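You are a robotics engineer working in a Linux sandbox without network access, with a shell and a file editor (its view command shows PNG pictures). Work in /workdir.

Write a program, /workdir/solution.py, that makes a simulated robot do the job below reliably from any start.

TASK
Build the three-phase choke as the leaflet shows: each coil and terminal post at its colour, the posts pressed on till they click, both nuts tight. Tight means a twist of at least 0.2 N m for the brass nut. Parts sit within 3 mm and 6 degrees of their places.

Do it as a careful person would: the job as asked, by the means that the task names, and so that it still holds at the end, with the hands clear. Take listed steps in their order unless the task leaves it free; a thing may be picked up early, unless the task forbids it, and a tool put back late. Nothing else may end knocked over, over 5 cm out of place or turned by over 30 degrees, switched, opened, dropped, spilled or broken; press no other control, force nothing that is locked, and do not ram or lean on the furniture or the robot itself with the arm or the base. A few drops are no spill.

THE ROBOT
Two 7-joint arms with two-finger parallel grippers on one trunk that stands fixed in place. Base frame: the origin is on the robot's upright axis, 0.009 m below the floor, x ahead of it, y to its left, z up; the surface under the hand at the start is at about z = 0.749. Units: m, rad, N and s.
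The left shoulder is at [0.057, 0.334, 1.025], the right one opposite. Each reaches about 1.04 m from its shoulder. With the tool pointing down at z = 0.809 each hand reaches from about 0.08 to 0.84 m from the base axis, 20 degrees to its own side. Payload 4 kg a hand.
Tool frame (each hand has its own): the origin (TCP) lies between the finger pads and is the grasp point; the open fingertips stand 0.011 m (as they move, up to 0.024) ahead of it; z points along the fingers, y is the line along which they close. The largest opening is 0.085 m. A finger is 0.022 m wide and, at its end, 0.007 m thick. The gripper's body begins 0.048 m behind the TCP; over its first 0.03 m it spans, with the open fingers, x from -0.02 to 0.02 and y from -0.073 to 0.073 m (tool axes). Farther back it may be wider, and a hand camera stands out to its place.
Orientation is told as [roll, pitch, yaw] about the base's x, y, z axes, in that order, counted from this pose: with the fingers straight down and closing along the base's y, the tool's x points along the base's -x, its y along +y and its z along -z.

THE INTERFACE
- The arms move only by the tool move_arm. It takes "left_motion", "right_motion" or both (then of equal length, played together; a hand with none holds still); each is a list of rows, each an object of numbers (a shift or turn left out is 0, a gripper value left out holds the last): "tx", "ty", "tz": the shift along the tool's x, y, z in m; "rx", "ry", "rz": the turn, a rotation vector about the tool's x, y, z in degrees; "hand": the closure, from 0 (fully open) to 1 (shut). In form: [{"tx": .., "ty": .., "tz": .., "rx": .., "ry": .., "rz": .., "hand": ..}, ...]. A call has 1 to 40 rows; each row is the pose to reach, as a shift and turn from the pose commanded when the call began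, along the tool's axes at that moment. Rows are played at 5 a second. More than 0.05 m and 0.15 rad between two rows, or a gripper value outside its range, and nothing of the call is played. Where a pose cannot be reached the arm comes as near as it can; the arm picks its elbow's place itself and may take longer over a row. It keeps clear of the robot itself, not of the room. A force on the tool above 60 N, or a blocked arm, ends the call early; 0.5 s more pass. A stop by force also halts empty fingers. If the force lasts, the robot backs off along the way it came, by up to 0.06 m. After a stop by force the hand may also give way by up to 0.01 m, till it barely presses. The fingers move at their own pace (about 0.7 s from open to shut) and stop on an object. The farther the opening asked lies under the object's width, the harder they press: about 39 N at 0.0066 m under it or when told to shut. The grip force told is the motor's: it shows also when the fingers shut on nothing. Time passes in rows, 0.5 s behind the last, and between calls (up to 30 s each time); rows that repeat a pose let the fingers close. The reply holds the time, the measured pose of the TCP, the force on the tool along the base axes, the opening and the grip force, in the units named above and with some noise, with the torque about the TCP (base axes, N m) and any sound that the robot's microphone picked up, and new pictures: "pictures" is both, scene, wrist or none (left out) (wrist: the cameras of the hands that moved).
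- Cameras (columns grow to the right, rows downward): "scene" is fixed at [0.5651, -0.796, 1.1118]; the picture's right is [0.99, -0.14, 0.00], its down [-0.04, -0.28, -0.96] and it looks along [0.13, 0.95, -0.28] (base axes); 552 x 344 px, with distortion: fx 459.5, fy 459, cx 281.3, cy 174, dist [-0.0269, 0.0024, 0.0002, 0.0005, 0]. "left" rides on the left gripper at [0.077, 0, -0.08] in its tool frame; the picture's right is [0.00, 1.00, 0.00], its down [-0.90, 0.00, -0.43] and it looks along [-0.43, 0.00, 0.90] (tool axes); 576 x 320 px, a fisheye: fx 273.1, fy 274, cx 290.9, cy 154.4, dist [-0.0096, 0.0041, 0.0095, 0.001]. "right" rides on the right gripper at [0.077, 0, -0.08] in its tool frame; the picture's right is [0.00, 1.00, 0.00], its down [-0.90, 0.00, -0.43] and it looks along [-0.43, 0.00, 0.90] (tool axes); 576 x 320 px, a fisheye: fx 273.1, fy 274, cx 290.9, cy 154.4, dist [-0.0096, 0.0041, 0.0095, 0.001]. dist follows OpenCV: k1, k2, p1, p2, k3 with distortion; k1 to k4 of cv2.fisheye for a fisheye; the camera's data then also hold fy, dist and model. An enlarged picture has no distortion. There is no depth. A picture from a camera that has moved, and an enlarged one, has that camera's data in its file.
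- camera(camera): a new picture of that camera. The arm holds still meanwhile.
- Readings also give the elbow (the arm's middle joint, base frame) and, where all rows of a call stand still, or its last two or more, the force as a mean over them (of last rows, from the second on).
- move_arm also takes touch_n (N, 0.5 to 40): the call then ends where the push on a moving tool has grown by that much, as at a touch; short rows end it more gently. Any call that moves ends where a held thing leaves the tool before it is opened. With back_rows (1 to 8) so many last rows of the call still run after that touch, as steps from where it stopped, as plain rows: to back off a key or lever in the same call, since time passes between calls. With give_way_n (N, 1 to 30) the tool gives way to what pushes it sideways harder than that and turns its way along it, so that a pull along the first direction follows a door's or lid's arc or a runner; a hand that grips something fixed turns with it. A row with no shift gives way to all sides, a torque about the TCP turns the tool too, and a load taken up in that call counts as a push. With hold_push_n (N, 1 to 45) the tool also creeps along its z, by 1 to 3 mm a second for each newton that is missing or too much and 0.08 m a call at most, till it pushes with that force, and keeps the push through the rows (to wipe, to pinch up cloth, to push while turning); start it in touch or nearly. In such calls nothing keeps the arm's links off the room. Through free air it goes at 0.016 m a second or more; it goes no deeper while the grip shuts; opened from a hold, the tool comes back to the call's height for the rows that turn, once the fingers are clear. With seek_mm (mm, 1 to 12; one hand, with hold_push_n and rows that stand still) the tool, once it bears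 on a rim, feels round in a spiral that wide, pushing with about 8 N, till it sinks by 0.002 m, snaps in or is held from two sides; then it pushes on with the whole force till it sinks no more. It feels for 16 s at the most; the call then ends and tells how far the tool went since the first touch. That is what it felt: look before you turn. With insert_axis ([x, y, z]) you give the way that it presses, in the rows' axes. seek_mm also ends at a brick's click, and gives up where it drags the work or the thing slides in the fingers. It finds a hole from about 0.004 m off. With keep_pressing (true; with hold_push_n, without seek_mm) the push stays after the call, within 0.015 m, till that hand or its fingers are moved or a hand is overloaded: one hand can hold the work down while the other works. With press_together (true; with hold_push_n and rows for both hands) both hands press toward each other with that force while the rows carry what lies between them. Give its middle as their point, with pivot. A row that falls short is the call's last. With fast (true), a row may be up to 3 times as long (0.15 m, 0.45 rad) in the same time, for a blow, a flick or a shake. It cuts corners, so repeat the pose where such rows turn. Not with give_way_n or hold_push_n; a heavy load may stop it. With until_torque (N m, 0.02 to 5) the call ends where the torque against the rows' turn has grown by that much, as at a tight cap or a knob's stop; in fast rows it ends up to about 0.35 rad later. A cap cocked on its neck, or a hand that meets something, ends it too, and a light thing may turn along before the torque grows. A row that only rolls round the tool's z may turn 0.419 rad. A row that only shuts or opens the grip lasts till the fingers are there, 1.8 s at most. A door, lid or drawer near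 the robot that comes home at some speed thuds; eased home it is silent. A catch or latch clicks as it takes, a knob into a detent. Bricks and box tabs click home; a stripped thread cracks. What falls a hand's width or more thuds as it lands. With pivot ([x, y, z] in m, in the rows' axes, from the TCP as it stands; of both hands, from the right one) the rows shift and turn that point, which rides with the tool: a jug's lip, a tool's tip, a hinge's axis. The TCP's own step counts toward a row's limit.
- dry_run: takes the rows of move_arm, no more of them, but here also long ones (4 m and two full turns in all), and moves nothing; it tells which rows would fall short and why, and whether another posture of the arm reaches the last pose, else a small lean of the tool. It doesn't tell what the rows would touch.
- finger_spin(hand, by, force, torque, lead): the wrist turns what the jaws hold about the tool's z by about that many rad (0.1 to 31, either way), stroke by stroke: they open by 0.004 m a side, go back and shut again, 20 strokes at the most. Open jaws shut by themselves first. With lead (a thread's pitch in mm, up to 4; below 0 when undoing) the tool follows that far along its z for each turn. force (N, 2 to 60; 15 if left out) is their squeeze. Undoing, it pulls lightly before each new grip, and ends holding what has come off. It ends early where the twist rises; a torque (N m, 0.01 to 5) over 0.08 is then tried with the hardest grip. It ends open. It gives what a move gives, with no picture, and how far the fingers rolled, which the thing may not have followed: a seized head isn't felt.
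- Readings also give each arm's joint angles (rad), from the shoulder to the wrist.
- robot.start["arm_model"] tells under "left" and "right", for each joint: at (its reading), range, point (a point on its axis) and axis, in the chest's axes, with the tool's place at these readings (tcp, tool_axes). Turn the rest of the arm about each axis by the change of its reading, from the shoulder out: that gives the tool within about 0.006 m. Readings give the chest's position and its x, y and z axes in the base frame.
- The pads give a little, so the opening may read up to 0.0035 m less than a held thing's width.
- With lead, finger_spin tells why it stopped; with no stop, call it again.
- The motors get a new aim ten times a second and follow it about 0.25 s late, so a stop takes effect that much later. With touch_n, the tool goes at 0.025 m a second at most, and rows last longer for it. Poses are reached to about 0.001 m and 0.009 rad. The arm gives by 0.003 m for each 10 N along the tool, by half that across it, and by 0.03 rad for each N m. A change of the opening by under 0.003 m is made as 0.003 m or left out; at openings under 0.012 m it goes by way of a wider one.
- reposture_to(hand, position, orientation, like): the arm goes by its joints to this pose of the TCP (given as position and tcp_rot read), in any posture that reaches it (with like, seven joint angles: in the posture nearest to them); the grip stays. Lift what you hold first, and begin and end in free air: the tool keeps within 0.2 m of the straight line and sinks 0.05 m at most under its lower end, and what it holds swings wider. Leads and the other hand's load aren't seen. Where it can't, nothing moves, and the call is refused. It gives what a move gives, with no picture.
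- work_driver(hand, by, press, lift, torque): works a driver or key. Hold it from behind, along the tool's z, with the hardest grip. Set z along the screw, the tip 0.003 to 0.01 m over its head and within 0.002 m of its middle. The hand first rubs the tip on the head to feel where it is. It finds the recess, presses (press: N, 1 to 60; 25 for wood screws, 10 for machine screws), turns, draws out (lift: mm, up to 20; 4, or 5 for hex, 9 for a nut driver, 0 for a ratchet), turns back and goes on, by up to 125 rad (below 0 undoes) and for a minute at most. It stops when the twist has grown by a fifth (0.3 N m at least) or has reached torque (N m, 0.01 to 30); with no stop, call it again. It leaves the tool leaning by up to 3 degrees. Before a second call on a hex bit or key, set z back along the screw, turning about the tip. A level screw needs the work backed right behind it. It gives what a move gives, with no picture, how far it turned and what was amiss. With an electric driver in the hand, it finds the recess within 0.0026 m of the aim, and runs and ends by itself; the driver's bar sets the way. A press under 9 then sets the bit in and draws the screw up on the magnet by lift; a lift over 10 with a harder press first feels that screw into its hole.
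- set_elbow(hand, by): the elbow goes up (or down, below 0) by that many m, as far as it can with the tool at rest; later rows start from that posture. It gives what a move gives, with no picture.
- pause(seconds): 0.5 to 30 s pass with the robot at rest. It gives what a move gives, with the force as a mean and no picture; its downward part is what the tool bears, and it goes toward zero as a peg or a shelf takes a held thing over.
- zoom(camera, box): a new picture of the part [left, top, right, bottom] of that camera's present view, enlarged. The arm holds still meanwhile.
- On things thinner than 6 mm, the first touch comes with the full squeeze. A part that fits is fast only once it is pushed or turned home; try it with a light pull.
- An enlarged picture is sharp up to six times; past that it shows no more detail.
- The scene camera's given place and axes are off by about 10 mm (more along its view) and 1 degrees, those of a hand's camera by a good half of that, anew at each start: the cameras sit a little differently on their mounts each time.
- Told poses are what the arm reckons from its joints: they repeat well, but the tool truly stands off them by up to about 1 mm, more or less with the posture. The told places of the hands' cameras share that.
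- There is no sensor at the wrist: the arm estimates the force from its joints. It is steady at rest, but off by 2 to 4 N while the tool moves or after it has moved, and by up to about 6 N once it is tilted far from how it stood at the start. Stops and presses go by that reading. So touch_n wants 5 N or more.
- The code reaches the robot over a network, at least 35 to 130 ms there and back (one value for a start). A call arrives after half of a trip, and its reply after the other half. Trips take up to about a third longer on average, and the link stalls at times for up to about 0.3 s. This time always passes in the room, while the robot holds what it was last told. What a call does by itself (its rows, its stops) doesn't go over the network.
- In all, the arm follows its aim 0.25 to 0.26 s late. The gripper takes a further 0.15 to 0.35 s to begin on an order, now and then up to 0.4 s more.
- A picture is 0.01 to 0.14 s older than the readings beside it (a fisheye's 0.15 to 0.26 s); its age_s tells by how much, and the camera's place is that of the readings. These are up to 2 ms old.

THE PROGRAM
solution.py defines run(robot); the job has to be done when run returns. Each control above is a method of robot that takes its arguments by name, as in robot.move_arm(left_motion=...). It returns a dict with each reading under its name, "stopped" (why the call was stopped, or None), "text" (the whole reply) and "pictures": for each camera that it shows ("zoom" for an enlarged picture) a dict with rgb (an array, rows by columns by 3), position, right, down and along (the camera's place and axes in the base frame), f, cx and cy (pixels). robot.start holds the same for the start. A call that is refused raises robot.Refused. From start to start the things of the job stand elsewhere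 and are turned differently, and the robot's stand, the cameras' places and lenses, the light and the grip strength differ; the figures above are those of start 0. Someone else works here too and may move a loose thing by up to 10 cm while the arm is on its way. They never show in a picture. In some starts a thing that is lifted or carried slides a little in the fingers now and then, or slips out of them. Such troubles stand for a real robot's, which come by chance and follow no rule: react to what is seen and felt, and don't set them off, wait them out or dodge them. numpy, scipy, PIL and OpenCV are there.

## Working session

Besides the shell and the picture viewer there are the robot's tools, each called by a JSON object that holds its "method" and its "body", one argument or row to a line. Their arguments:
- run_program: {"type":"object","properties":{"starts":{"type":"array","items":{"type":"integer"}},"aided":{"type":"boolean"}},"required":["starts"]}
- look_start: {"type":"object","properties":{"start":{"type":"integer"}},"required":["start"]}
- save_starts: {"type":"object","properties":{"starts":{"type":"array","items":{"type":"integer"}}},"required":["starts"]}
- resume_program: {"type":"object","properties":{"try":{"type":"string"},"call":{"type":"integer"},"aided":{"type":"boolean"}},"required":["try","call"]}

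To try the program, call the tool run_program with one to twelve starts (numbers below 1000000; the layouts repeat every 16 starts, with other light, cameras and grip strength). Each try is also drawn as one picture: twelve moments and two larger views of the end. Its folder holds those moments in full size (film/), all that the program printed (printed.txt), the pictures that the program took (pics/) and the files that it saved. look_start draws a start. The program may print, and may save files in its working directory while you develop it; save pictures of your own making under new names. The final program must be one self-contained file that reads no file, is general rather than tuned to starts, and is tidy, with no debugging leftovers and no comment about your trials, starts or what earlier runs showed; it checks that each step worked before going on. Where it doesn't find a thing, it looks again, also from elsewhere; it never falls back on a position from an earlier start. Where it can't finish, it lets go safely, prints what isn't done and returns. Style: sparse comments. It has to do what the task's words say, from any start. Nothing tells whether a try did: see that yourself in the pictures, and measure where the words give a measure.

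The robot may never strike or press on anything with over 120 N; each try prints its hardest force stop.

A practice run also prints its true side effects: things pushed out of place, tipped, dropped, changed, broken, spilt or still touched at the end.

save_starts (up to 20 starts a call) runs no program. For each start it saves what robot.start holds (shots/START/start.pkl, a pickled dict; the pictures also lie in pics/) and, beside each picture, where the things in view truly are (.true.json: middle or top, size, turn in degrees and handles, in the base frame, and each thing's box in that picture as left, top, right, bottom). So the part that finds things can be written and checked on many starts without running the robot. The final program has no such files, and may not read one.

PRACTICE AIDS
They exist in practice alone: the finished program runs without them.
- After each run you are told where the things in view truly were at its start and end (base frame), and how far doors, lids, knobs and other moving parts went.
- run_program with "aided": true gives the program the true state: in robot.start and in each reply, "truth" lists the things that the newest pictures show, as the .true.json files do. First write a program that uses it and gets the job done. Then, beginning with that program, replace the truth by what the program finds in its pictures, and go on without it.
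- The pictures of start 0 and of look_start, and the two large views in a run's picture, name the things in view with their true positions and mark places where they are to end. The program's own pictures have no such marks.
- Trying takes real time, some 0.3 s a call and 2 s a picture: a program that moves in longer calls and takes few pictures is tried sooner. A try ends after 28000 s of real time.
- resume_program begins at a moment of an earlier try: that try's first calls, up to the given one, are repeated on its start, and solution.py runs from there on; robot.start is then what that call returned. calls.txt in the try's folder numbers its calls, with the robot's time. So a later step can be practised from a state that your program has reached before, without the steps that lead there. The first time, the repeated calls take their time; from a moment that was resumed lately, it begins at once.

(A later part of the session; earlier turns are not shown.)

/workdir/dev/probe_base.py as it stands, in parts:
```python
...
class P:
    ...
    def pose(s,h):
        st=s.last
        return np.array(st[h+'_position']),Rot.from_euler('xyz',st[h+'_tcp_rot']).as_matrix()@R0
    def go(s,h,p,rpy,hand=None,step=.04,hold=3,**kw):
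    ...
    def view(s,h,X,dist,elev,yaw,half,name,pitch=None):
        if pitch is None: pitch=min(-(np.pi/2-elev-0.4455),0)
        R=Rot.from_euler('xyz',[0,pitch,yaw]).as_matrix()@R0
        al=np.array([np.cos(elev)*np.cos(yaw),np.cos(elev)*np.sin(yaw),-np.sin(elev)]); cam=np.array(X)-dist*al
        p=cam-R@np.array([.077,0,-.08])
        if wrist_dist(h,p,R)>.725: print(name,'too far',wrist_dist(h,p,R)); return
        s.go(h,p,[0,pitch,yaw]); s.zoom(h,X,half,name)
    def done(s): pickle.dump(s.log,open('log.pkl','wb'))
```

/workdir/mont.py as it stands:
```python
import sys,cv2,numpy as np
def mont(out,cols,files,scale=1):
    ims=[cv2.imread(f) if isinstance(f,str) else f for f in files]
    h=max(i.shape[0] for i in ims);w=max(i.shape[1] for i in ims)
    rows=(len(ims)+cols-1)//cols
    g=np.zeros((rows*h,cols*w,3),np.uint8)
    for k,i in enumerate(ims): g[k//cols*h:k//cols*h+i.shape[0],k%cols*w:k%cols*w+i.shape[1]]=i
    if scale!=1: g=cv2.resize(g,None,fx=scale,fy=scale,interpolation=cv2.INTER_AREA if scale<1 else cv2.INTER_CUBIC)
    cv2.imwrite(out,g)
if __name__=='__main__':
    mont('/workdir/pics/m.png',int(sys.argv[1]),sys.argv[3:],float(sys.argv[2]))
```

View /workdir/pics/a.png

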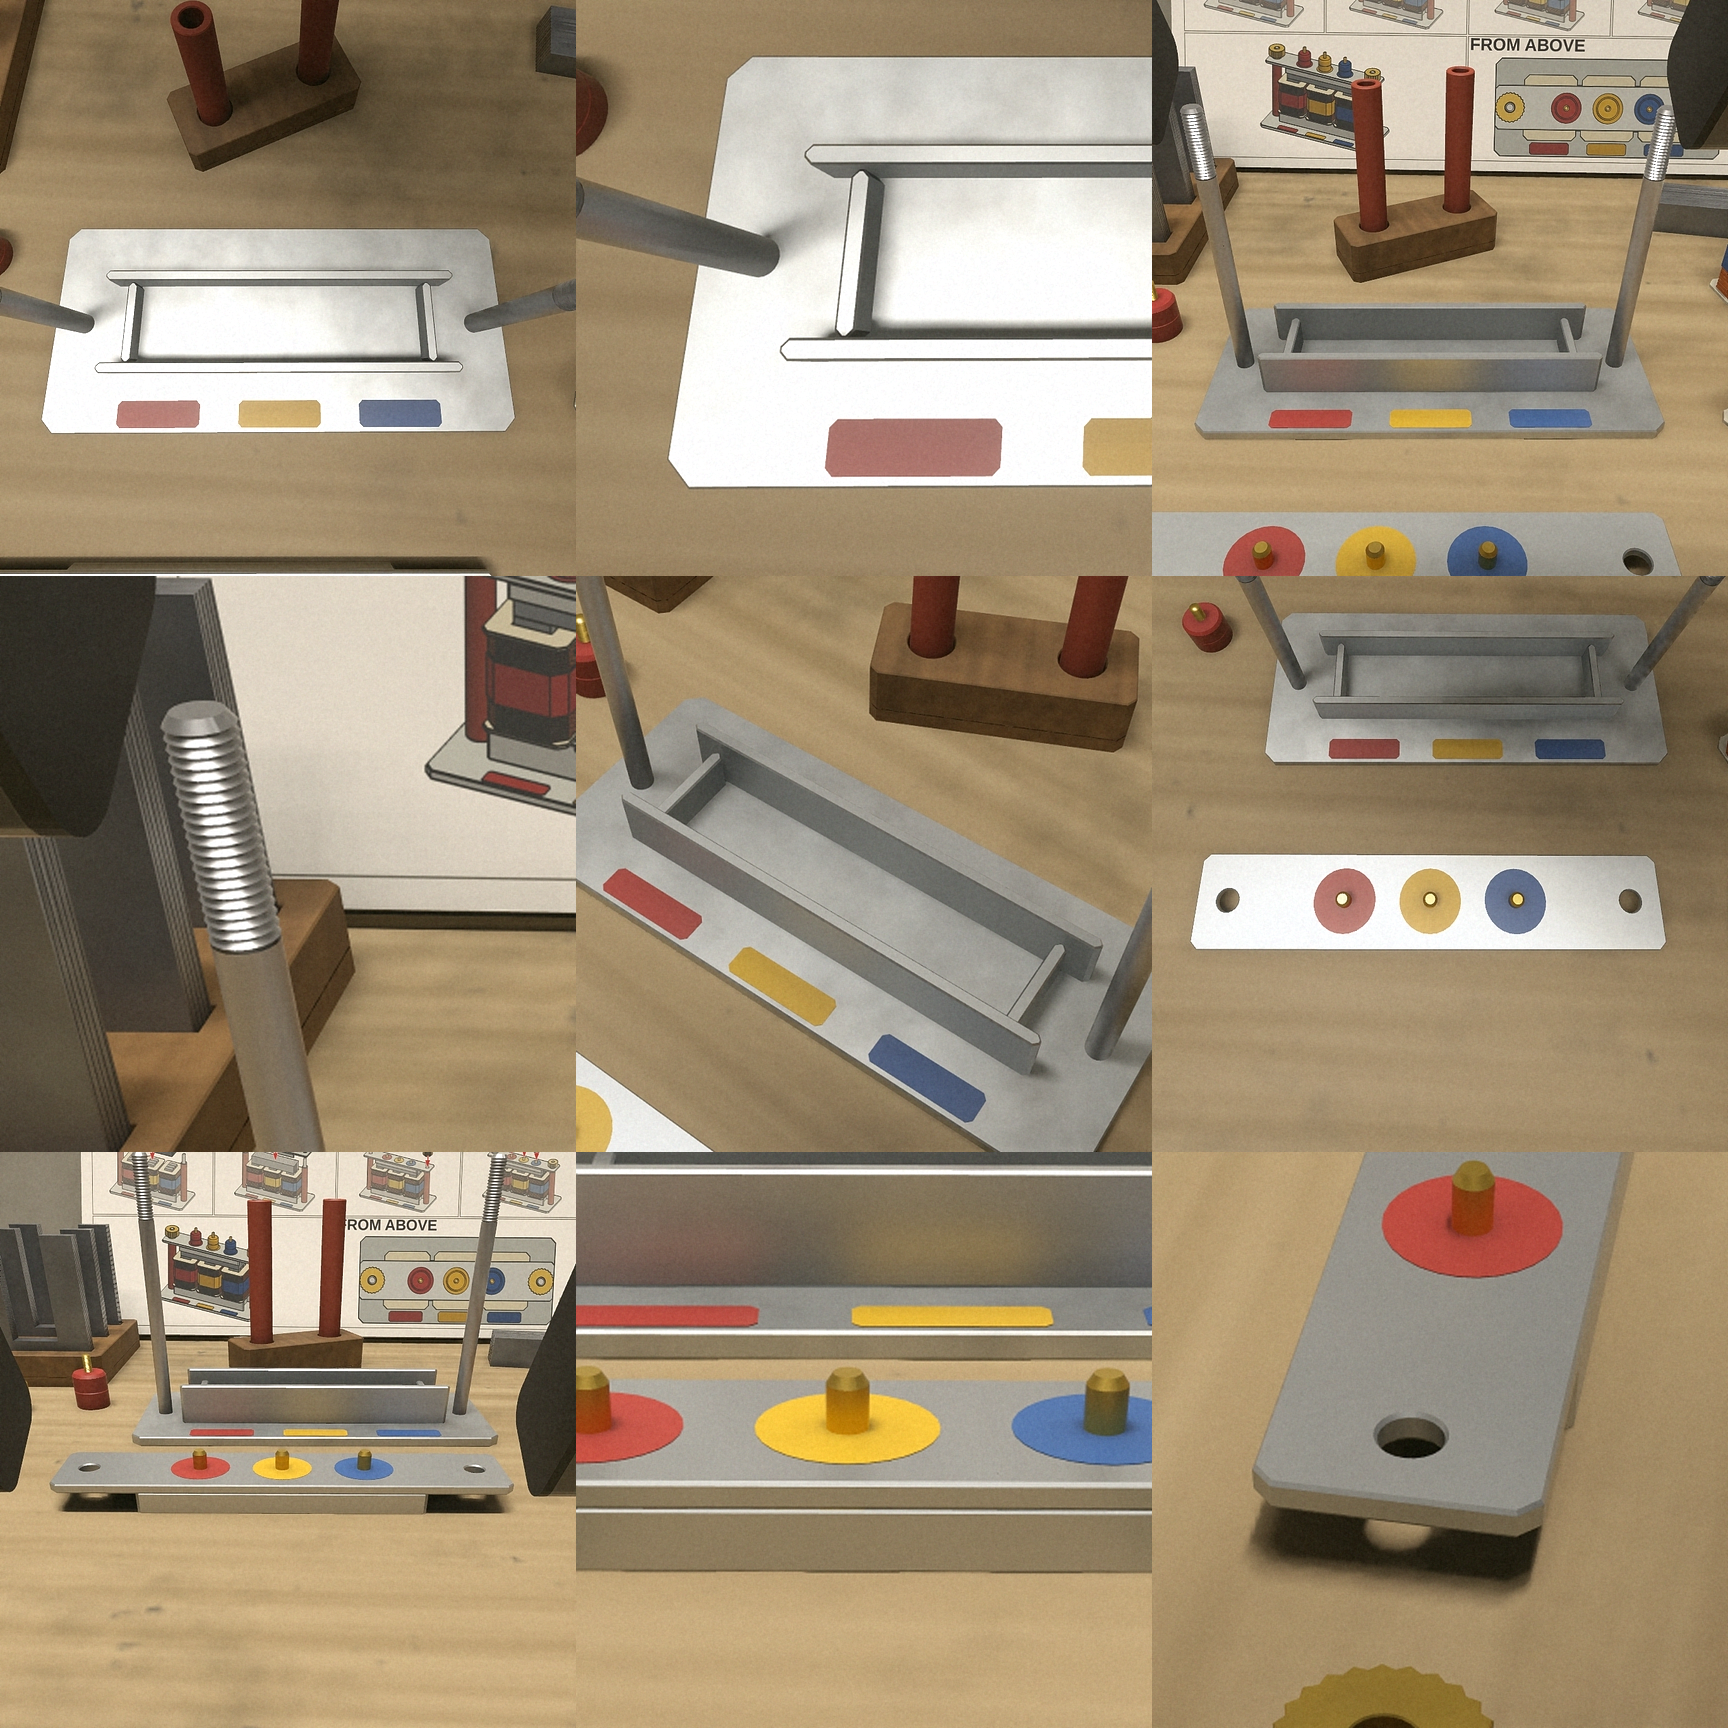

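View /workdir/pics/b.png

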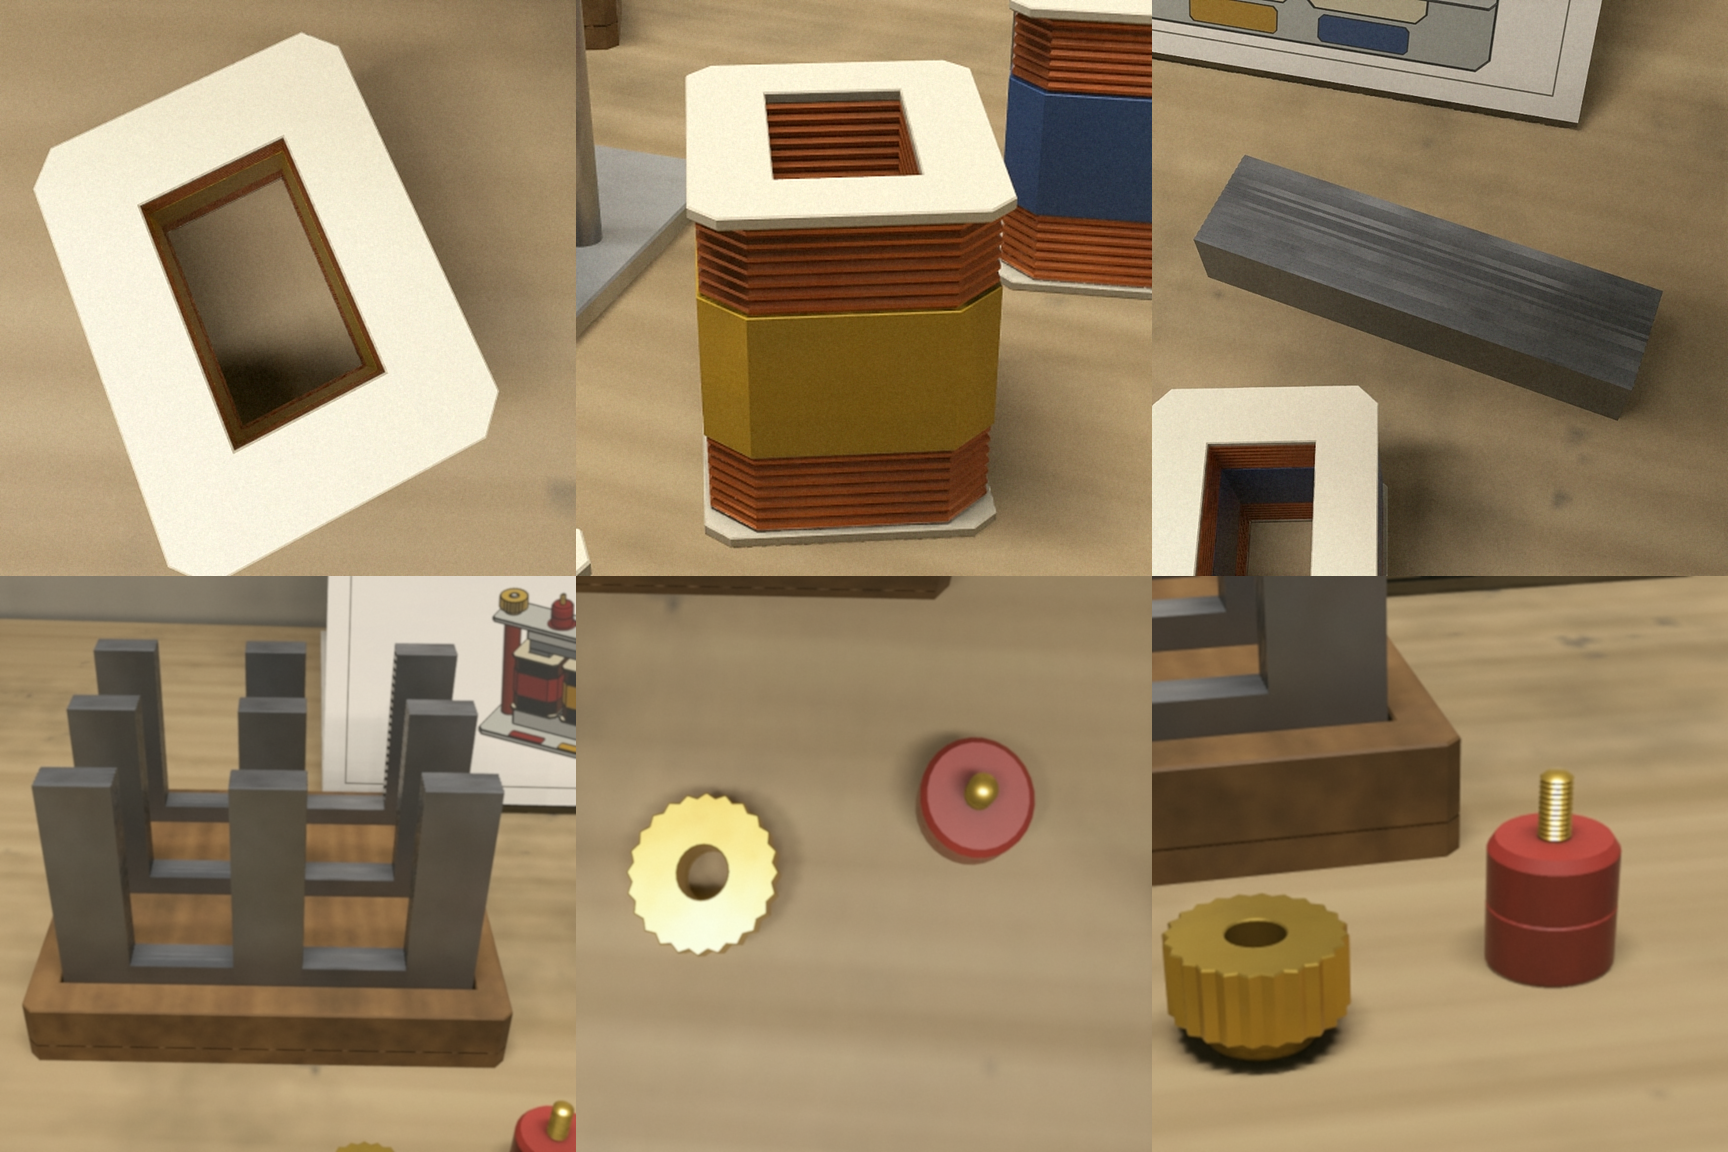

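View /workdir/pics/m.png

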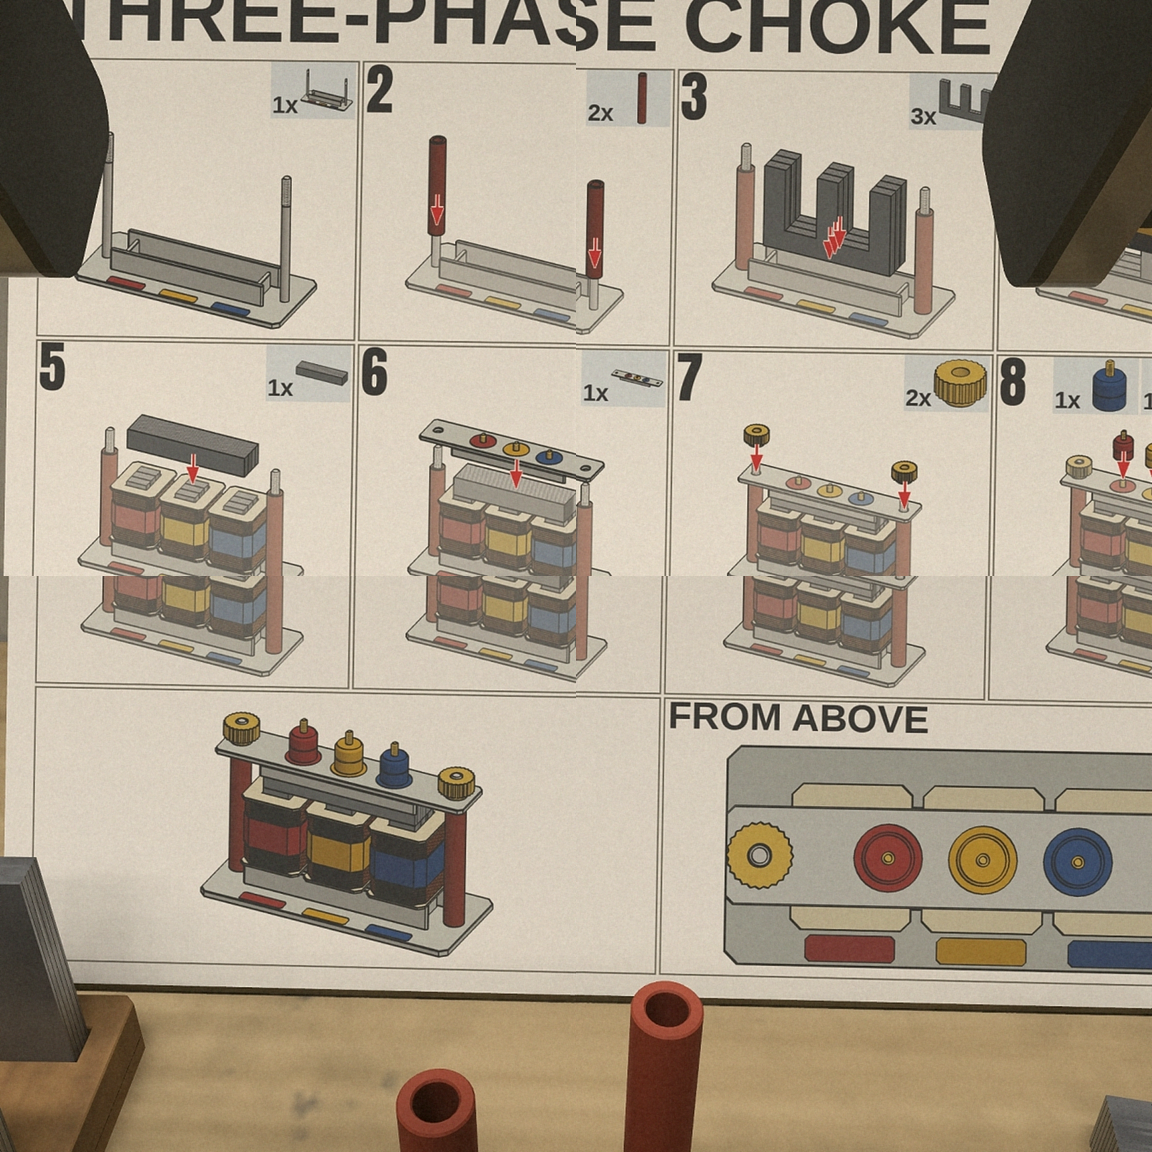

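```bash
cd /workdir
cat dev/probe_base.py > solution.py; cat >> solution.py <<'EOF'
def run(robot):
    p=P(robot); d=np.radians
    T={t['name']:t for t in robot.start['truth']}
    F=np.array(T['choke foot']['centre']); z=T['choke foot']['foot_top_z'][0]; F[2]=z+.03
    B=np.array(T['clamp bar']['centre'])
    M=(F+B)/2
    for h,s in(('right',-1),('left',1)):
        o='left' if h=='right' else 'right'
        p.go(o,[.42,-s*.42,1.05],[0,0,0])
        for w in (0,.5,.8):
            p.go(h,[.36,s*.25,z+.12],[0,0,0],hand=w,hold=5)
            q,R=p.pose(h)
            p.zoom(h,q+R@[0.005,0,0],.06 if w==0 else .04,f'{h}_f{int(w*10)}')
            if w==0:
                for y in(-1,1): p.zoom(h,q+R@[0.004,y*.043,-.006],.025,f'{h}_ff{y+1}')
        p.go(h,[.45,s*.2,z+.25],[0,0,0],hand=0)
        for i,(dist,el,yaw) in enumerate([(.32,65,0),(.32,40,-25),(.33,62,-55),(.32,65,45),(.32,72,90)]):
            p.view(h,M,dist,d(el),d(s*yaw),.125,f'{h}_v{i}')
            if i in(0,2,4):
                for k,y in enumerate((-.055,.055)):
                    p.zoom(h,F+[0,y,-.02],.055,f'{h}_v{i}foot{k}')
                    p.zoom(h,B+[0,y,0],.05,f'{h}_v{i}bar{k}')
                    p.zoom(h,F+[0,y*1.5,.085],.025,f'{h}_v{i}rod{k}')
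        p.go(h,[.45,s*.2,z+.28],[0,0,0])
    p.done()
EOF
```

```text
(no output)
```

{"method": "run_program", "body": {
  "starts": [2,7,9],
  "aided": true
}}

```text
start 2: the program ran to its end; ended at 66 s after 78 calls; force stops 0; side effects: none; picture: runs/005_start2/film.png
truly, at the start (base frame, m): choke foot middle [0.591, -0.009, 0.804], turned -90.0 degrees; lamination pack middle [0.679, 0.197, 0.787], turned -91.0 degrees; lamination pack middle [0.723, 0.197, 0.787], turned -91.0 degrees; lamination pack middle [0.767, 0.196, 0.787], turned -91.0 degrees; red coil middle [0.419, -0.152, 0.769], turned -99.0 degrees; yellow coil middle [0.547, -0.165, 0.769], turned -65.0 degrees; blue coil middle [0.641, -0.191, 0.769], turned -78.0 degrees; yoke pack middle [0.724, -0.208, 0.751], turned -101.0 degrees; clamp bar middle [0.487, 0.008, 0.752], turned -90.0 degrees; insulating sleeve middle [0.685, 0.023, 0.796], turned -65.0 degrees; insulating sleeve middle [0.707, -0.024, 0.796], turned -65.0 degrees; red terminal post middle [0.62, 0.125, 0.756], turned -98.0 degrees; yellow terminal post middle [0.528, 0.199, 0.756], turned -92.0 degrees; blue terminal post middle [0.428, 0.204, 0.756], turned -58.0 degrees; brass nut middle [0.608, 0.173, 0.749], turned -60.0 degrees; brass nut middle [0.479, 0.152, 0.749], turned -123.0 degrees
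truly, at the end (base frame, m): choke foot middle [0.591, -0.009, 0.804], turned -90.0 degrees; lamination pack middle [0.679, 0.197, 0.787], turned -91.0 degrees; lamination pack middle [0.723, 0.197, 0.787], turned -91.0 degrees; lamination pack middle [0.767, 0.196, 0.787], turned -91.0 degrees; red coil middle [0.419, -0.152, 0.769], turned -99.0 degrees; yellow coil middle [0.547, -0.165, 0.769], turned -65.0 degrees; blue coil middle [0.641, -0.191, 0.769], turned -78.0 degrees; yoke pack middle [0.724, -0.208, 0.751], turned -101.0 degrees; clamp bar middle [0.487, 0.008, 0.752], turned -90.0 degrees; insulating sleeve middle [0.685, 0.023, 0.796], turned -65.0 degrees; insulating sleeve middle [0.707, -0.024, 0.796], turned -65.0 degrees; red terminal post middle [0.62, 0.125, 0.756], turned -98.0 degrees; yellow terminal post middle [0.528, 0.199, 0.756], turned -92.0 degrees; blue terminal post middle [0.428, 0.204, 0.756], turned -58.0 degrees; brass nut middle [0.608, 0.173, 0.749], turned -60.0 degrees; brass nut middle [0.479, 0.152, 0.749], turned -123.0 degrees
5   0.861] wd 0.343 [0.3599, -0.2505, 0.8609] [0.003, 0.0, -0.002] 0.0853 [1.6, 0.7, 1.0] None []
go right [ 0.36  -0.25   0.861] wd 0.343 [0.3604, -0.2497, 0.861] [-0.004, -0.006, 0.0] 0.0433 [1.6, 0.5, 0.1] None []
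go right [ 0.36  -0.25   0.861] wd 0.343 [0.3597, -0.2503, 0.8606] [-0.001, 0.007, 0.0] 0.0172 [2.3, 0.1, 0.6] None []
go right [ 0.45  -0.2    0.991] wd 0.495 [0.4497, -0.2002, 0.9916] [0.004, 0.0, 0.002] 0.0853 [0.8, 0.7, -0.2] None []
go right [ 4.808e-01 -5.000e-04  9.715e-01] wd 0.593 [0.4809, -0.0001, 0.9711] [0.004, 0.0, 0.002] 0.0853 [1.0, 0.8, 2.1] None []
go right [ 0.4104 -0.0605  0.9263] wd 0.367 [0.4104, -0.0607, 0.9265] [-0.007, -0.426, 0.434] 0.0853 [1.2, 0.4, 0.5] None []
go right [ 0.4962 -0.0616  0.9763] wd 0.564 [0.4958, -0.0612, 0.9762] [0.0, -0.049, 0.962] 0.0853 [0.9, 0.2, 0.2] None []
go right [0.4978 0.0407 0.9715] wd 0.628 [0.4981, 0.0407, 0.9713] [-0.005, -0.003, -0.786] 0.0853 [1.4, 0.1, 0.2] None []
go right [0.539  0.0214 0.9858] wd 0.653 [0.539, 0.0213, 0.9854] [-0.001, 0.0, -1.566] 0.0853 [0.8, 0.7, 1.6] None []
go right [ 0.45  -0.2    1.021] wd 0.512 [0.4498, -0.2, 1.021] [-0.004, 0.0, -0.005] 0.0853 [1.4, 1.0, 0.1] None []
go right [ 0.42 -0.42  1.05] wd 0.500 [0.4202, -0.42, 1.0494] [0.005, 0.002, 0.003] 0.0853 [1.4, 1.2, 0.1] None []
go left [0.36  0.25  0.861] wd 0.343 [0.3601, 0.2507, 0.8606] [0.0, 0.0, 0.0] 0.0853 [-2.7, -0.4, -0.6] None []
go left [0.36  0.25  0.861] wd 0.343 [0.3597, 0.25, 0.8604] [0.0, -0.002, 0.0] 0.0428 [-1.3, 1.4, -1.3] None []
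go left [0.36  0.25  0.861] wd 0.343 [0.3605, 0.2496, 0.8616] [0.0, -0.002, 0.0] 0.0168 [-2.1, 1.9, -1.5] None []
go left [0.45  0.2   0.991] wd 0.495 [0.4503, 0.1999, 0.9904] [0.002, -0.002, 0.0] 0.0853 [-3.3, -0.7, -1.5] None []
go left [ 4.808e-01 -5.000e-04  9.715e-01] wd 0.593 [0.4805, -0.0007, 0.9716] [0.003, 0.004, 0.0] 0.0853 [0.0, -0.4, -0.5] None []
go left [0.4104 0.0595 0.9263] wd 0.368 [0.411, 0.0596, 0.9262] [-0.009, -0.426, -0.429] 0.0853 [0.4, -1.1, -1.9] None []
go left [0.4962 0.0606 0.9763] wd 0.564 [0.4954, 0.06, 0.9769] [0.007, -0.045, -0.965] 0.0853 [-1.2, 1.2, -0.7] None []
go left [ 0.4978 -0.0417  0.9715] wd 0.629 [0.4984, -0.0424, 0.9714] [0.004, 0.002, 0.786] 0.0853 [-1.3, 0.8, -0.9] None []
go left [ 0.539  -0.0224  0.9858] wd 0.653 [0.5383, -0.0216, 0.9855] [0.002, -0.002, 1.572] 0.0853 [-2.3, -0.1, 0.1] None []
go left [0.45  0.2   1.021] wd 0.512 [0.4505, 0.2004, 1.0205] [-0.007, -0.004, 0.002] 0.0853 [-1.0, -1.8, -1.7] None []

start 7: the program ran to its end; ended at 64 s after 78 calls; force stops 0; side effects: none; picture: runs/005_start7/film.png
truly, at the start (base frame, m): choke foot middle [0.606, -0.002, 0.805], turned -91.0 degrees; lamination pack middle [0.654, 0.185, 0.788], turned -77.0 degrees; lamination pack middle [0.697, 0.195, 0.788], turned -77.0 degrees; lamination pack middle [0.739, 0.205, 0.788], turned -77.0 degrees; red coil middle [0.522, -0.235, 0.77], turned -84.0 degrees; yellow coil middle [0.64, -0.149, 0.77], turned -97.0 degrees; blue coil middle [0.625, -0.277, 0.77], turned -72.0 degrees; yoke pack middle [0.713, -0.205, 0.752], turned -85.0 degrees; clamp bar middle [0.471, -0.017, 0.753], turned -89.0 degrees; insulating sleeve middle [0.713, 0.021, 0.797], turned -77.0 degrees; insulating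 sleeve middle [0.725, -0.03, 0.797], turned -77.0 degrees; red terminal post middle [0.497, 0.148, 0.757], turned -75.0 degrees; yellow terminal post middle [0.529, 0.092, 0.757], turned -59.0 degrees; blue terminal post middle [0.394, 0.228, 0.757], turned -58.0 degrees; brass nut middle [0.579, 0.136, 0.75], turned -56.0 degrees; brass nut middle [0.576, 0.213, 0.75], turned -67.0 degrees
truly, at the end (base frame, m): choke foot middle [0.606, -0.002, 0.805], turned -91.0 degrees; lamination pack middle [0.654, 0.185, 0.788], turned -77.0 degrees; lamination pack middle [0.697, 0.195, 0.788], turned -77.0 degrees; lamination pack middle [0.739, 0.205, 0.788], turned -77.0 degrees; red coil middle [0.522, -0.235, 0.77], turned -84.0 degrees; yellow coil middle [0.64, -0.149, 0.77], turned -97.0 degrees; blue coil middle [0.625, -0.277, 0.77], turned -72.0 degrees; yoke pack middle [0.713, -0.205, 0.752], turned -85.0 degrees; clamp bar middle [0.471, -0.017, 0.753], turned -89.0 degrees; insulating sleeve middle [0.713, 0.021, 0.797], turned -77.0 degrees; insulating sleeve middle [0.725, -0.03, 0.797], turned -77.0 degrees; red terminal post middle [0.497, 0.148, 0.757], turned -75.0 degrees; yellow terminal post middle [0.529, 0.092, 0.757], turned -59.0 degrees; blue terminal post middle [0.394, 0.228, 0.757], turned -58.0 degrees; brass nut middle [0.579, 0.136, 0.75], turned -56.0 degrees; brass nut middle [0.576, 0.213, 0.75], turned -67.0 degrees
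ight [ 0.36  -0.25   0.862] wd 0.343 [0.3594, -0.2499, 0.8627] [0.001, 0.0, 0.0] 0.0851 [0.8, 0.6, -1.2] None []
go right [ 0.36  -0.25   0.862] wd 0.343 [0.36, -0.2496, 0.8616] [0.001, 0.002, 0.0] 0.0422 [0.5, 0.9, -0.6] None []
go right [ 0.36  -0.25   0.862] wd 0.343 [0.3605, -0.2504, 0.8613] [0.001, 0.002, 0.0] 0.0173 [0.5, 1.2, -0.6] None []
go right [ 0.45  -0.2    0.992] wd 0.495 [0.4494, -0.1994, 0.9922] [-0.005, -0.007, -0.002] 0.0851 [-0.7, -0.1, -1.2] None []
go right [ 0.4803 -0.0095  0.9725] wd 0.588 [0.4798, -0.0093, 0.9735] [0.0, 0.002, 0.003] 0.0851 [0.4, 0.6, -0.2] None []
go right [ 0.4099 -0.0695  0.9273] wd 0.362 [0.4097, -0.0696, 0.9271] [0.0, -0.424, 0.431] 0.0851 [1.1, 0.6, 0.6] None []
go right [ 0.4957 -0.0706  0.9773] wd 0.560 [0.496, -0.0703, 0.9765] [0.0, -0.049, 0.965] 0.0851 [0.3, 0.8, -0.1] None []
go right [0.4973 0.0317 0.9725] wd 0.623 [0.4975, 0.0323, 0.9731] [-0.003, -0.005, -0.787] 0.0851 [0.1, 0.4, -0.9] None []
go right [0.5385 0.0124 0.9868] wd 0.648 [0.5384, 0.0118, 0.9867] [-0.002, 0.002, -1.567] 0.0851 [-1.3, 0.0, -1.1] None []
go right [ 0.45  -0.2    1.022] wd 0.513 [0.4494, -0.1995, 1.0216] [0.005, 0.0, -0.006] 0.0851 [-0.3, 0.6, -0.2] None []
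go right [ 0.42 -0.42  1.05] wd 0.500 [0.4201, -0.4205, 1.0511] [-0.002, 0.0, 0.005] 0.0851 [0.6, 1.0, -0.3] None []
go left [0.36  0.25  0.862] wd 0.343 [0.3599, 0.2506, 0.8617] [0.0, 0.0, 0.0] 0.0851 [1.4, -1.4, 0.5] None []
go left [0.36  0.25  0.862] wd 0.343 [0.36, 0.2493, 0.8619] [0.0, -0.002, 0.0] 0.0432 [-0.7, -1.3, 0.4] None []
go left [0.36  0.25  0.862] wd 0.343 [0.3599, 0.2502, 0.8619] [0.0, -0.002, 0.0] 0.0173 [0.9, -0.7, 1.1] None []
go left [0.45  0.2   0.992] wd 0.495 [0.4507, 0.2001, 0.9914] [0.004, 0.005, 0.0] 0.0851 [0.2, -1.0, 1.1] None []
go left [ 0.4803 -0.0095  0.9725] wd 0.598 [0.4805, -0.0098, 0.9732] [-0.002, -0.002, 0.002] 0.0851 [1.1, -0.3, 1.6] None []
go left [0.4099 0.0505 0.9273] wd 0.373 [0.41, 0.051, 0.9278] [-0.005, -0.429, -0.435] 0.0851 [-0.3, -2.3, 1.5] None []
go left [0.4957 0.0516 0.9773] wd 0.568 [0.496, 0.0512, 0.9768] [0.002, -0.042, -0.958] 0.0851 [0.9, -0.2, 0.5] None []
go left [ 0.4973 -0.0507  0.9725] wd 0.634 [0.4966, -0.0511, 0.9731] [0.0, -0.002, 0.78] 0.0851 [0.7, 1.2, 0.9] None []
go left [ 0.5385 -0.0314  0.9868] wd 0.658 [0.5388, -0.0306, 0.9864] [0.002, 0.0, 1.573] 0.0851 [-0.1, -1.9, 0.0] None []
go left [0.45  0.2   1.022] wd 0.513 [0.4498, 0.1995, 1.0217] [-0.003, -0.002, 0.003] 0.0851 [1.4, -1.5, -0.2] None []

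start 9: the program ran to its end; ended at 64 s after 78 calls; force stops 0; side effects: none; picture: runs/005_start9/film.png
truly, at the start (base frame, m): choke foot middle [0.63, 0.016, 0.801], turned -102.0 degrees; lamination pack middle [0.674, 0.234, 0.784], turned -94.0 degrees; lamination pack middle [0.718, 0.231, 0.784], turned -94.0 degrees; lamination pack middle [0.762, 0.228, 0.784], turned -94.0 degrees; red coil middle [0.549, -0.248, 0.766], turned -97.0 degrees; yellow coil middle [0.5, -0.136, 0.766], turned -115.0 degrees; blue coil middle [0.607, -0.163, 0.766], turned -84.0 degrees; yoke pack middle [0.705, -0.236, 0.748], turned -91.0 degrees; clamp bar middle [0.516, 0.013, 0.748], turned -90.0 degrees; insulating sleeve middle [0.743, 0.034, 0.793], turned -89.0 degrees; insulating sleeve middle [0.744, -0.018, 0.793], turned -89.0 degrees; red terminal post middle [0.436, 0.047, 0.753], turned -105.0 degrees; yellow terminal post middle [0.44, 0.171, 0.753], turned -103.0 degrees; blue terminal post middle [0.502, 0.175, 0.753], turned -95.0 degrees; brass nut middle [0.574, 0.16, 0.746], turned -102.0 degrees; brass nut middle [0.577, 0.269, 0.746], turned -105.0 degrees
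truly, at the end (base frame, m): choke foot middle [0.63, 0.016, 0.801], turned -102.0 degrees; lamination pack middle [0.674, 0.234, 0.784], turned -94.0 degrees; lamination pack middle [0.718, 0.231, 0.784], turned -94.0 degrees; lamination pack middle [0.762, 0.228, 0.784], turned -94.0 degrees; red coil middle [0.549, -0.248, 0.766], turned -97.0 degrees; yellow coil middle [0.5, -0.136, 0.766], turned -115.0 degrees; blue coil middle [0.607, -0.163, 0.766], turned -84.0 degrees; yoke pack middle [0.705, -0.236, 0.748], turned -91.0 degrees; clamp bar middle [0.516, 0.013, 0.748], turned -90.0 degrees; insulating sleeve middle [0.743, 0.034, 0.793], turned -89.0 degrees; insulating sleeve middle [0.744, -0.018, 0.793], turned -89.0 degrees; red terminal post middle [0.436, 0.047, 0.753], turned -105.0 degrees; yellow terminal post middle [0.44, 0.171, 0.753], turned -103.0 degrees; blue terminal post middle [0.502, 0.175, 0.753], turned -95.0 degrees; brass nut middle [0.574, 0.16, 0.746], turned -102.0 degrees; brass nut middle [0.577, 0.269, 0.746], turned -105.0 degrees
0.342 [0.3599, -0.2503, 0.8576] [0.0, 0.0, 0.0] 0.0428 [0.7, 0.7, 1.8] None []
go right [ 0.36  -0.25   0.858] wd 0.342 [0.3599, -0.2503, 0.8587] [0.0, 0.0, 0.0] 0.0168 [0.9, -0.1, 1.7] None []
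go right [ 0.45  -0.2    0.988] wd 0.493 [0.4494, -0.1999, 0.9871] [0.005, 0.002, -0.002] 0.0848 [1.1, -0.5, 1.3] None []
go right [0.5148 0.0145 0.968 ] wd 0.624 [0.5146, 0.0146, 0.967] [-0.003, -0.002, 0.0] 0.0848 [1.2, 0.2, 2.1] None []
go right [ 0.4444 -0.0455  0.9228] wd 0.396 [0.4448, -0.0458, 0.9235] [-0.003, -0.426, 0.442] 0.0848 [1.6, 0.6, 0.6] None []
go right [ 0.5302 -0.0466  0.9728] wd 0.595 [0.5305, -0.0461, 0.9726] [0.002, -0.047, 0.956] 0.0848 [0.2, -0.3, 0.2] None []
go right [0.5318 0.0557 0.968 ] wd 0.660 [0.5314, 0.0556, 0.9676] [-0.004, -0.004, -0.782] 0.0848 [0.9, -1.1, 1.3] None []
go right [0.573  0.0364 0.9823] wd 0.685 [0.5732, 0.0359, 0.9823] [-0.004, 0.002, -1.574] 0.0848 [1.5, -0.6, 0.2] None []
go right [ 0.45  -0.2    1.018] wd 0.510 [0.4501, -0.2002, 1.0175] [0.005, -0.002, 0.0] 0.0848 [1.1, -0.3, 0.8] None []
go right [ 0.42 -0.42  1.05] wd 0.500 [0.4204, -0.4201, 1.0513] [-0.003, -0.002, 0.004] 0.0848 [0.8, 0.9, 1.0] None []
go left [0.36  0.25  0.858] wd 0.342 [0.3599, 0.25, 0.8585] [0.0, 0.0, 0.0] 0.0852 [1.7, 1.1, 0.3] None []
go left [0.36  0.25  0.858] wd 0.342 [0.3601, 0.2499, 0.858] [0.0, 0.0, 0.0] 0.0424 [1.1, 0.4, 1.0] None []
go left [0.36  0.25  0.858] wd 0.342 [0.3601, 0.25, 0.858] [0.0, 0.0, 0.0] 0.0176 [0.7, 0.3, 0.5] None []
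go left [0.45  0.2   0.988] wd 0.493 [0.45, 0.2004, 0.9877] [-0.002, 0.0, 0.002] 0.0852 [0.4, 0.9, 1.4] None []
go left [0.5148 0.0145 0.968 ] wd 0.608 [0.5143, 0.0141, 0.9679] [-0.002, 0.0, 0.002] 0.0852 [-0.4, 0.6, 1.7] None []
go left [0.4444 0.0745 0.9228] wd 0.380 [0.4446, 0.0748, 0.9235] [0.0, -0.428, -0.441] 0.0852 [2.5, 0.9, 0.7] None []
go left [0.5302 0.0756 0.9728] wd 0.583 [0.5302, 0.0762, 0.9719] [0.0, -0.035, -0.958] 0.0852 [0.3, 0.5, 0.8] None []
go left [ 0.5318 -0.0267  0.968 ] wd 0.643 [0.5309, 0.0145, 0.9703] [-0.009, -0.019, 0.077] 0.0852 [-0.2, -0.4, 1.7] None ['row 9 (row 9: joint 7 at its end (1 is at the shoulder); short by 0.005 m and 0.087 rad)']
go left [ 0.573  -0.0074  0.9823] wd 0.669 [0.531, 0.015, 0.9699] [-0.009, -0.019, 0.084] 0.0852 [0.4, 0.5, 1.7] None ['row 1 (row 1: joint 6, 7 at its end (1 is at the shoulder); short by 0.004 m and 0.105 rad)']
go left [0.45  0.2   1.018] wd 0.510 [0.4491, 0.2001, 1.0173] [-0.003, 0.002, 0.002] 0.0852 [1.0, 0.3, 0.7] None []
```

```bash
cd /workdir; python3 -c "
import pickle
for s in range(16):
    d=pickle.load(open(f'shots/{s}/start.pkl','rb'))
    print(s,d['left_joint angles'],d['right_joint angles'])
L=pickle.load(open('runs/005_start9/log.pkl','rb'))
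for n,h,p,l,t in L:
    if n[-2]=='v': print(n,l[h+'_joint angles'],l[h+'_elbow'])
"; R=runs/005_start7;python3 mont.py 4 .8 $R/right_f0.png $R/right_ff0.png $R/right_f5.png $R/right_f8.png runs/005_start9/left_f0.png runs/005_start9/left_ff2.png runs/005_start9/left_f5.png runs/005_start9/left_f8.png
```

```text
0 [-0.604, 0.41, -1.044, 1.541, 0.356, 1.395, 2.676] [-0.012, 0.368, -0.705, 1.466, 0.241, 1.393, 2.438]
1 [-0.36, 0.436, -0.867, 1.449, 0.333, 1.407, 2.628] [-0.094, 0.543, -0.756, 1.316, 0.365, 1.422, 2.499]
2 [-0.204, 0.463, -0.761, 1.361, 0.314, 1.44, 2.599] [-0.298, 0.55, -1.007, 1.339, 0.457, 1.492, 2.471]
3 [-0.234, 0.326, -0.55, 1.492, 0.171, 1.368, 2.815] [-0.304, 0.469, -0.855, 1.428, 0.353, 1.403, 2.585]
4 [-0.318, 0.543, -0.923, 1.506, 0.44, 1.311, 2.492] [0.087, 0.606, -0.585, 1.326, 0.332, 1.304, 2.466]
5 [-0.431, 0.553, -1.004, 1.595, 0.483, 1.26, 2.487] [-0.227, 0.572, -0.853, 1.497, 0.442, 1.272, 2.464]
6 [2.204, -0.773, 1.297, 1.607, 0.752, 1.735, 2.286] [0.382, 0.407, -0.302, 1.319, 0.119, 1.433, 2.466]
7 [-0.237, 0.515, -0.841, 1.422, 0.384, 1.374, 2.527] [-0.154, 0.579, -0.829, 1.403, 0.426, 1.344, 2.454]
8 [-0.37, 0.599, -0.735, 1.424, 0.407, 1.274, 2.745] [0.002, 0.412, -0.749, 1.452, 0.281, 1.388, 2.375]
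9 [0.396, 0.414, 0.707, 1.525, -0.274, 1.306, -2.8] [0.019, 0.368, -0.667, 1.473, 0.229, 1.379, 2.445]
10 [-0.48, 0.71, -1.159, 1.489, 0.654, 1.37, 2.421] [0.007, 0.571, -0.658, 1.321, 0.346, 1.36, 2.484]
11 [-0.246, 0.489, -0.819, 1.426, 0.358, 1.377, 2.56] [-0.126, 0.309, -0.738, 1.525, 0.209, 1.389, 2.517]
12 [0.255, 0.374, 0.489, 1.496, -0.178, 1.318, -2.89] [0.086, 0.379, -0.623, 1.4, 0.218, 1.435, 2.438]
13 [-0.515, 0.688, -1.194, 1.461, 0.639, 1.421, 2.449] [-0.082, 0.543, -0.749, 1.297, 0.363, 1.438, 2.501]
14 [0.487, 0.553, 0.956, 1.339, -0.447, 1.471, -2.704] [-0.007, 0.546, -0.665, 1.283, 0.33, 1.419, 2.505]
15 [-0.243, 0.307, -0.524, 1.52, 0.157, 1.356, 2.848] [-0.297, 0.557, -0.922, 1.491, 0.449, 1.319, 2.478]
right_v0 [0.375, 0.754, -0.586, 1.114, 0.401, 1.382, 2.234] [0.3281, -0.2309, 1.3339]
right_v1 [0.274, 0.372, -0.559, 2.018, 0.733, 0.501, 2.222] [0.206, -0.296, 1.4181]
right_v2 [0.026, 0.834, -1.094, 1.246, 0.726, 1.415, 3.06] [0.3681, -0.3309, 1.3121]
right_v3 [0.447, 0.866, -0.635, 0.906, 0.473, 1.492, 1.426] [0.35, -0.1991, 1.3]
right_v4 [0.468, 0.894, -0.466, 0.738, 0.354, 1.567, 0.792] [0.3539, -0.189, 1.291]
left_v0 [1.201, 1.04, 1.567, 1.239, -1.065, 1.733, -3.063] [0.2041, -0.007, 1.232]
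left_v1 [1.632, 0.824, 1.648, 2.119, -1.253, 0.998, -2.135] [0.053, 0.0169, 1.306]
left_v2 [1.115, 0.866, 1.351, 1.353, -0.869, 1.532, -2.035] [0.2121, 0.0429, 1.2928]
left_v3 [1.143, 1.234, 1.902, 1.201, -1.367, 1.97, -3.063] [0.2381, -0.0281, 1.158]
left_v4 [1.122, 1.293, 2.005, 1.201, -1.457, 2.051, -3.06] [0.2492, -0.0301, 1.1351]
```

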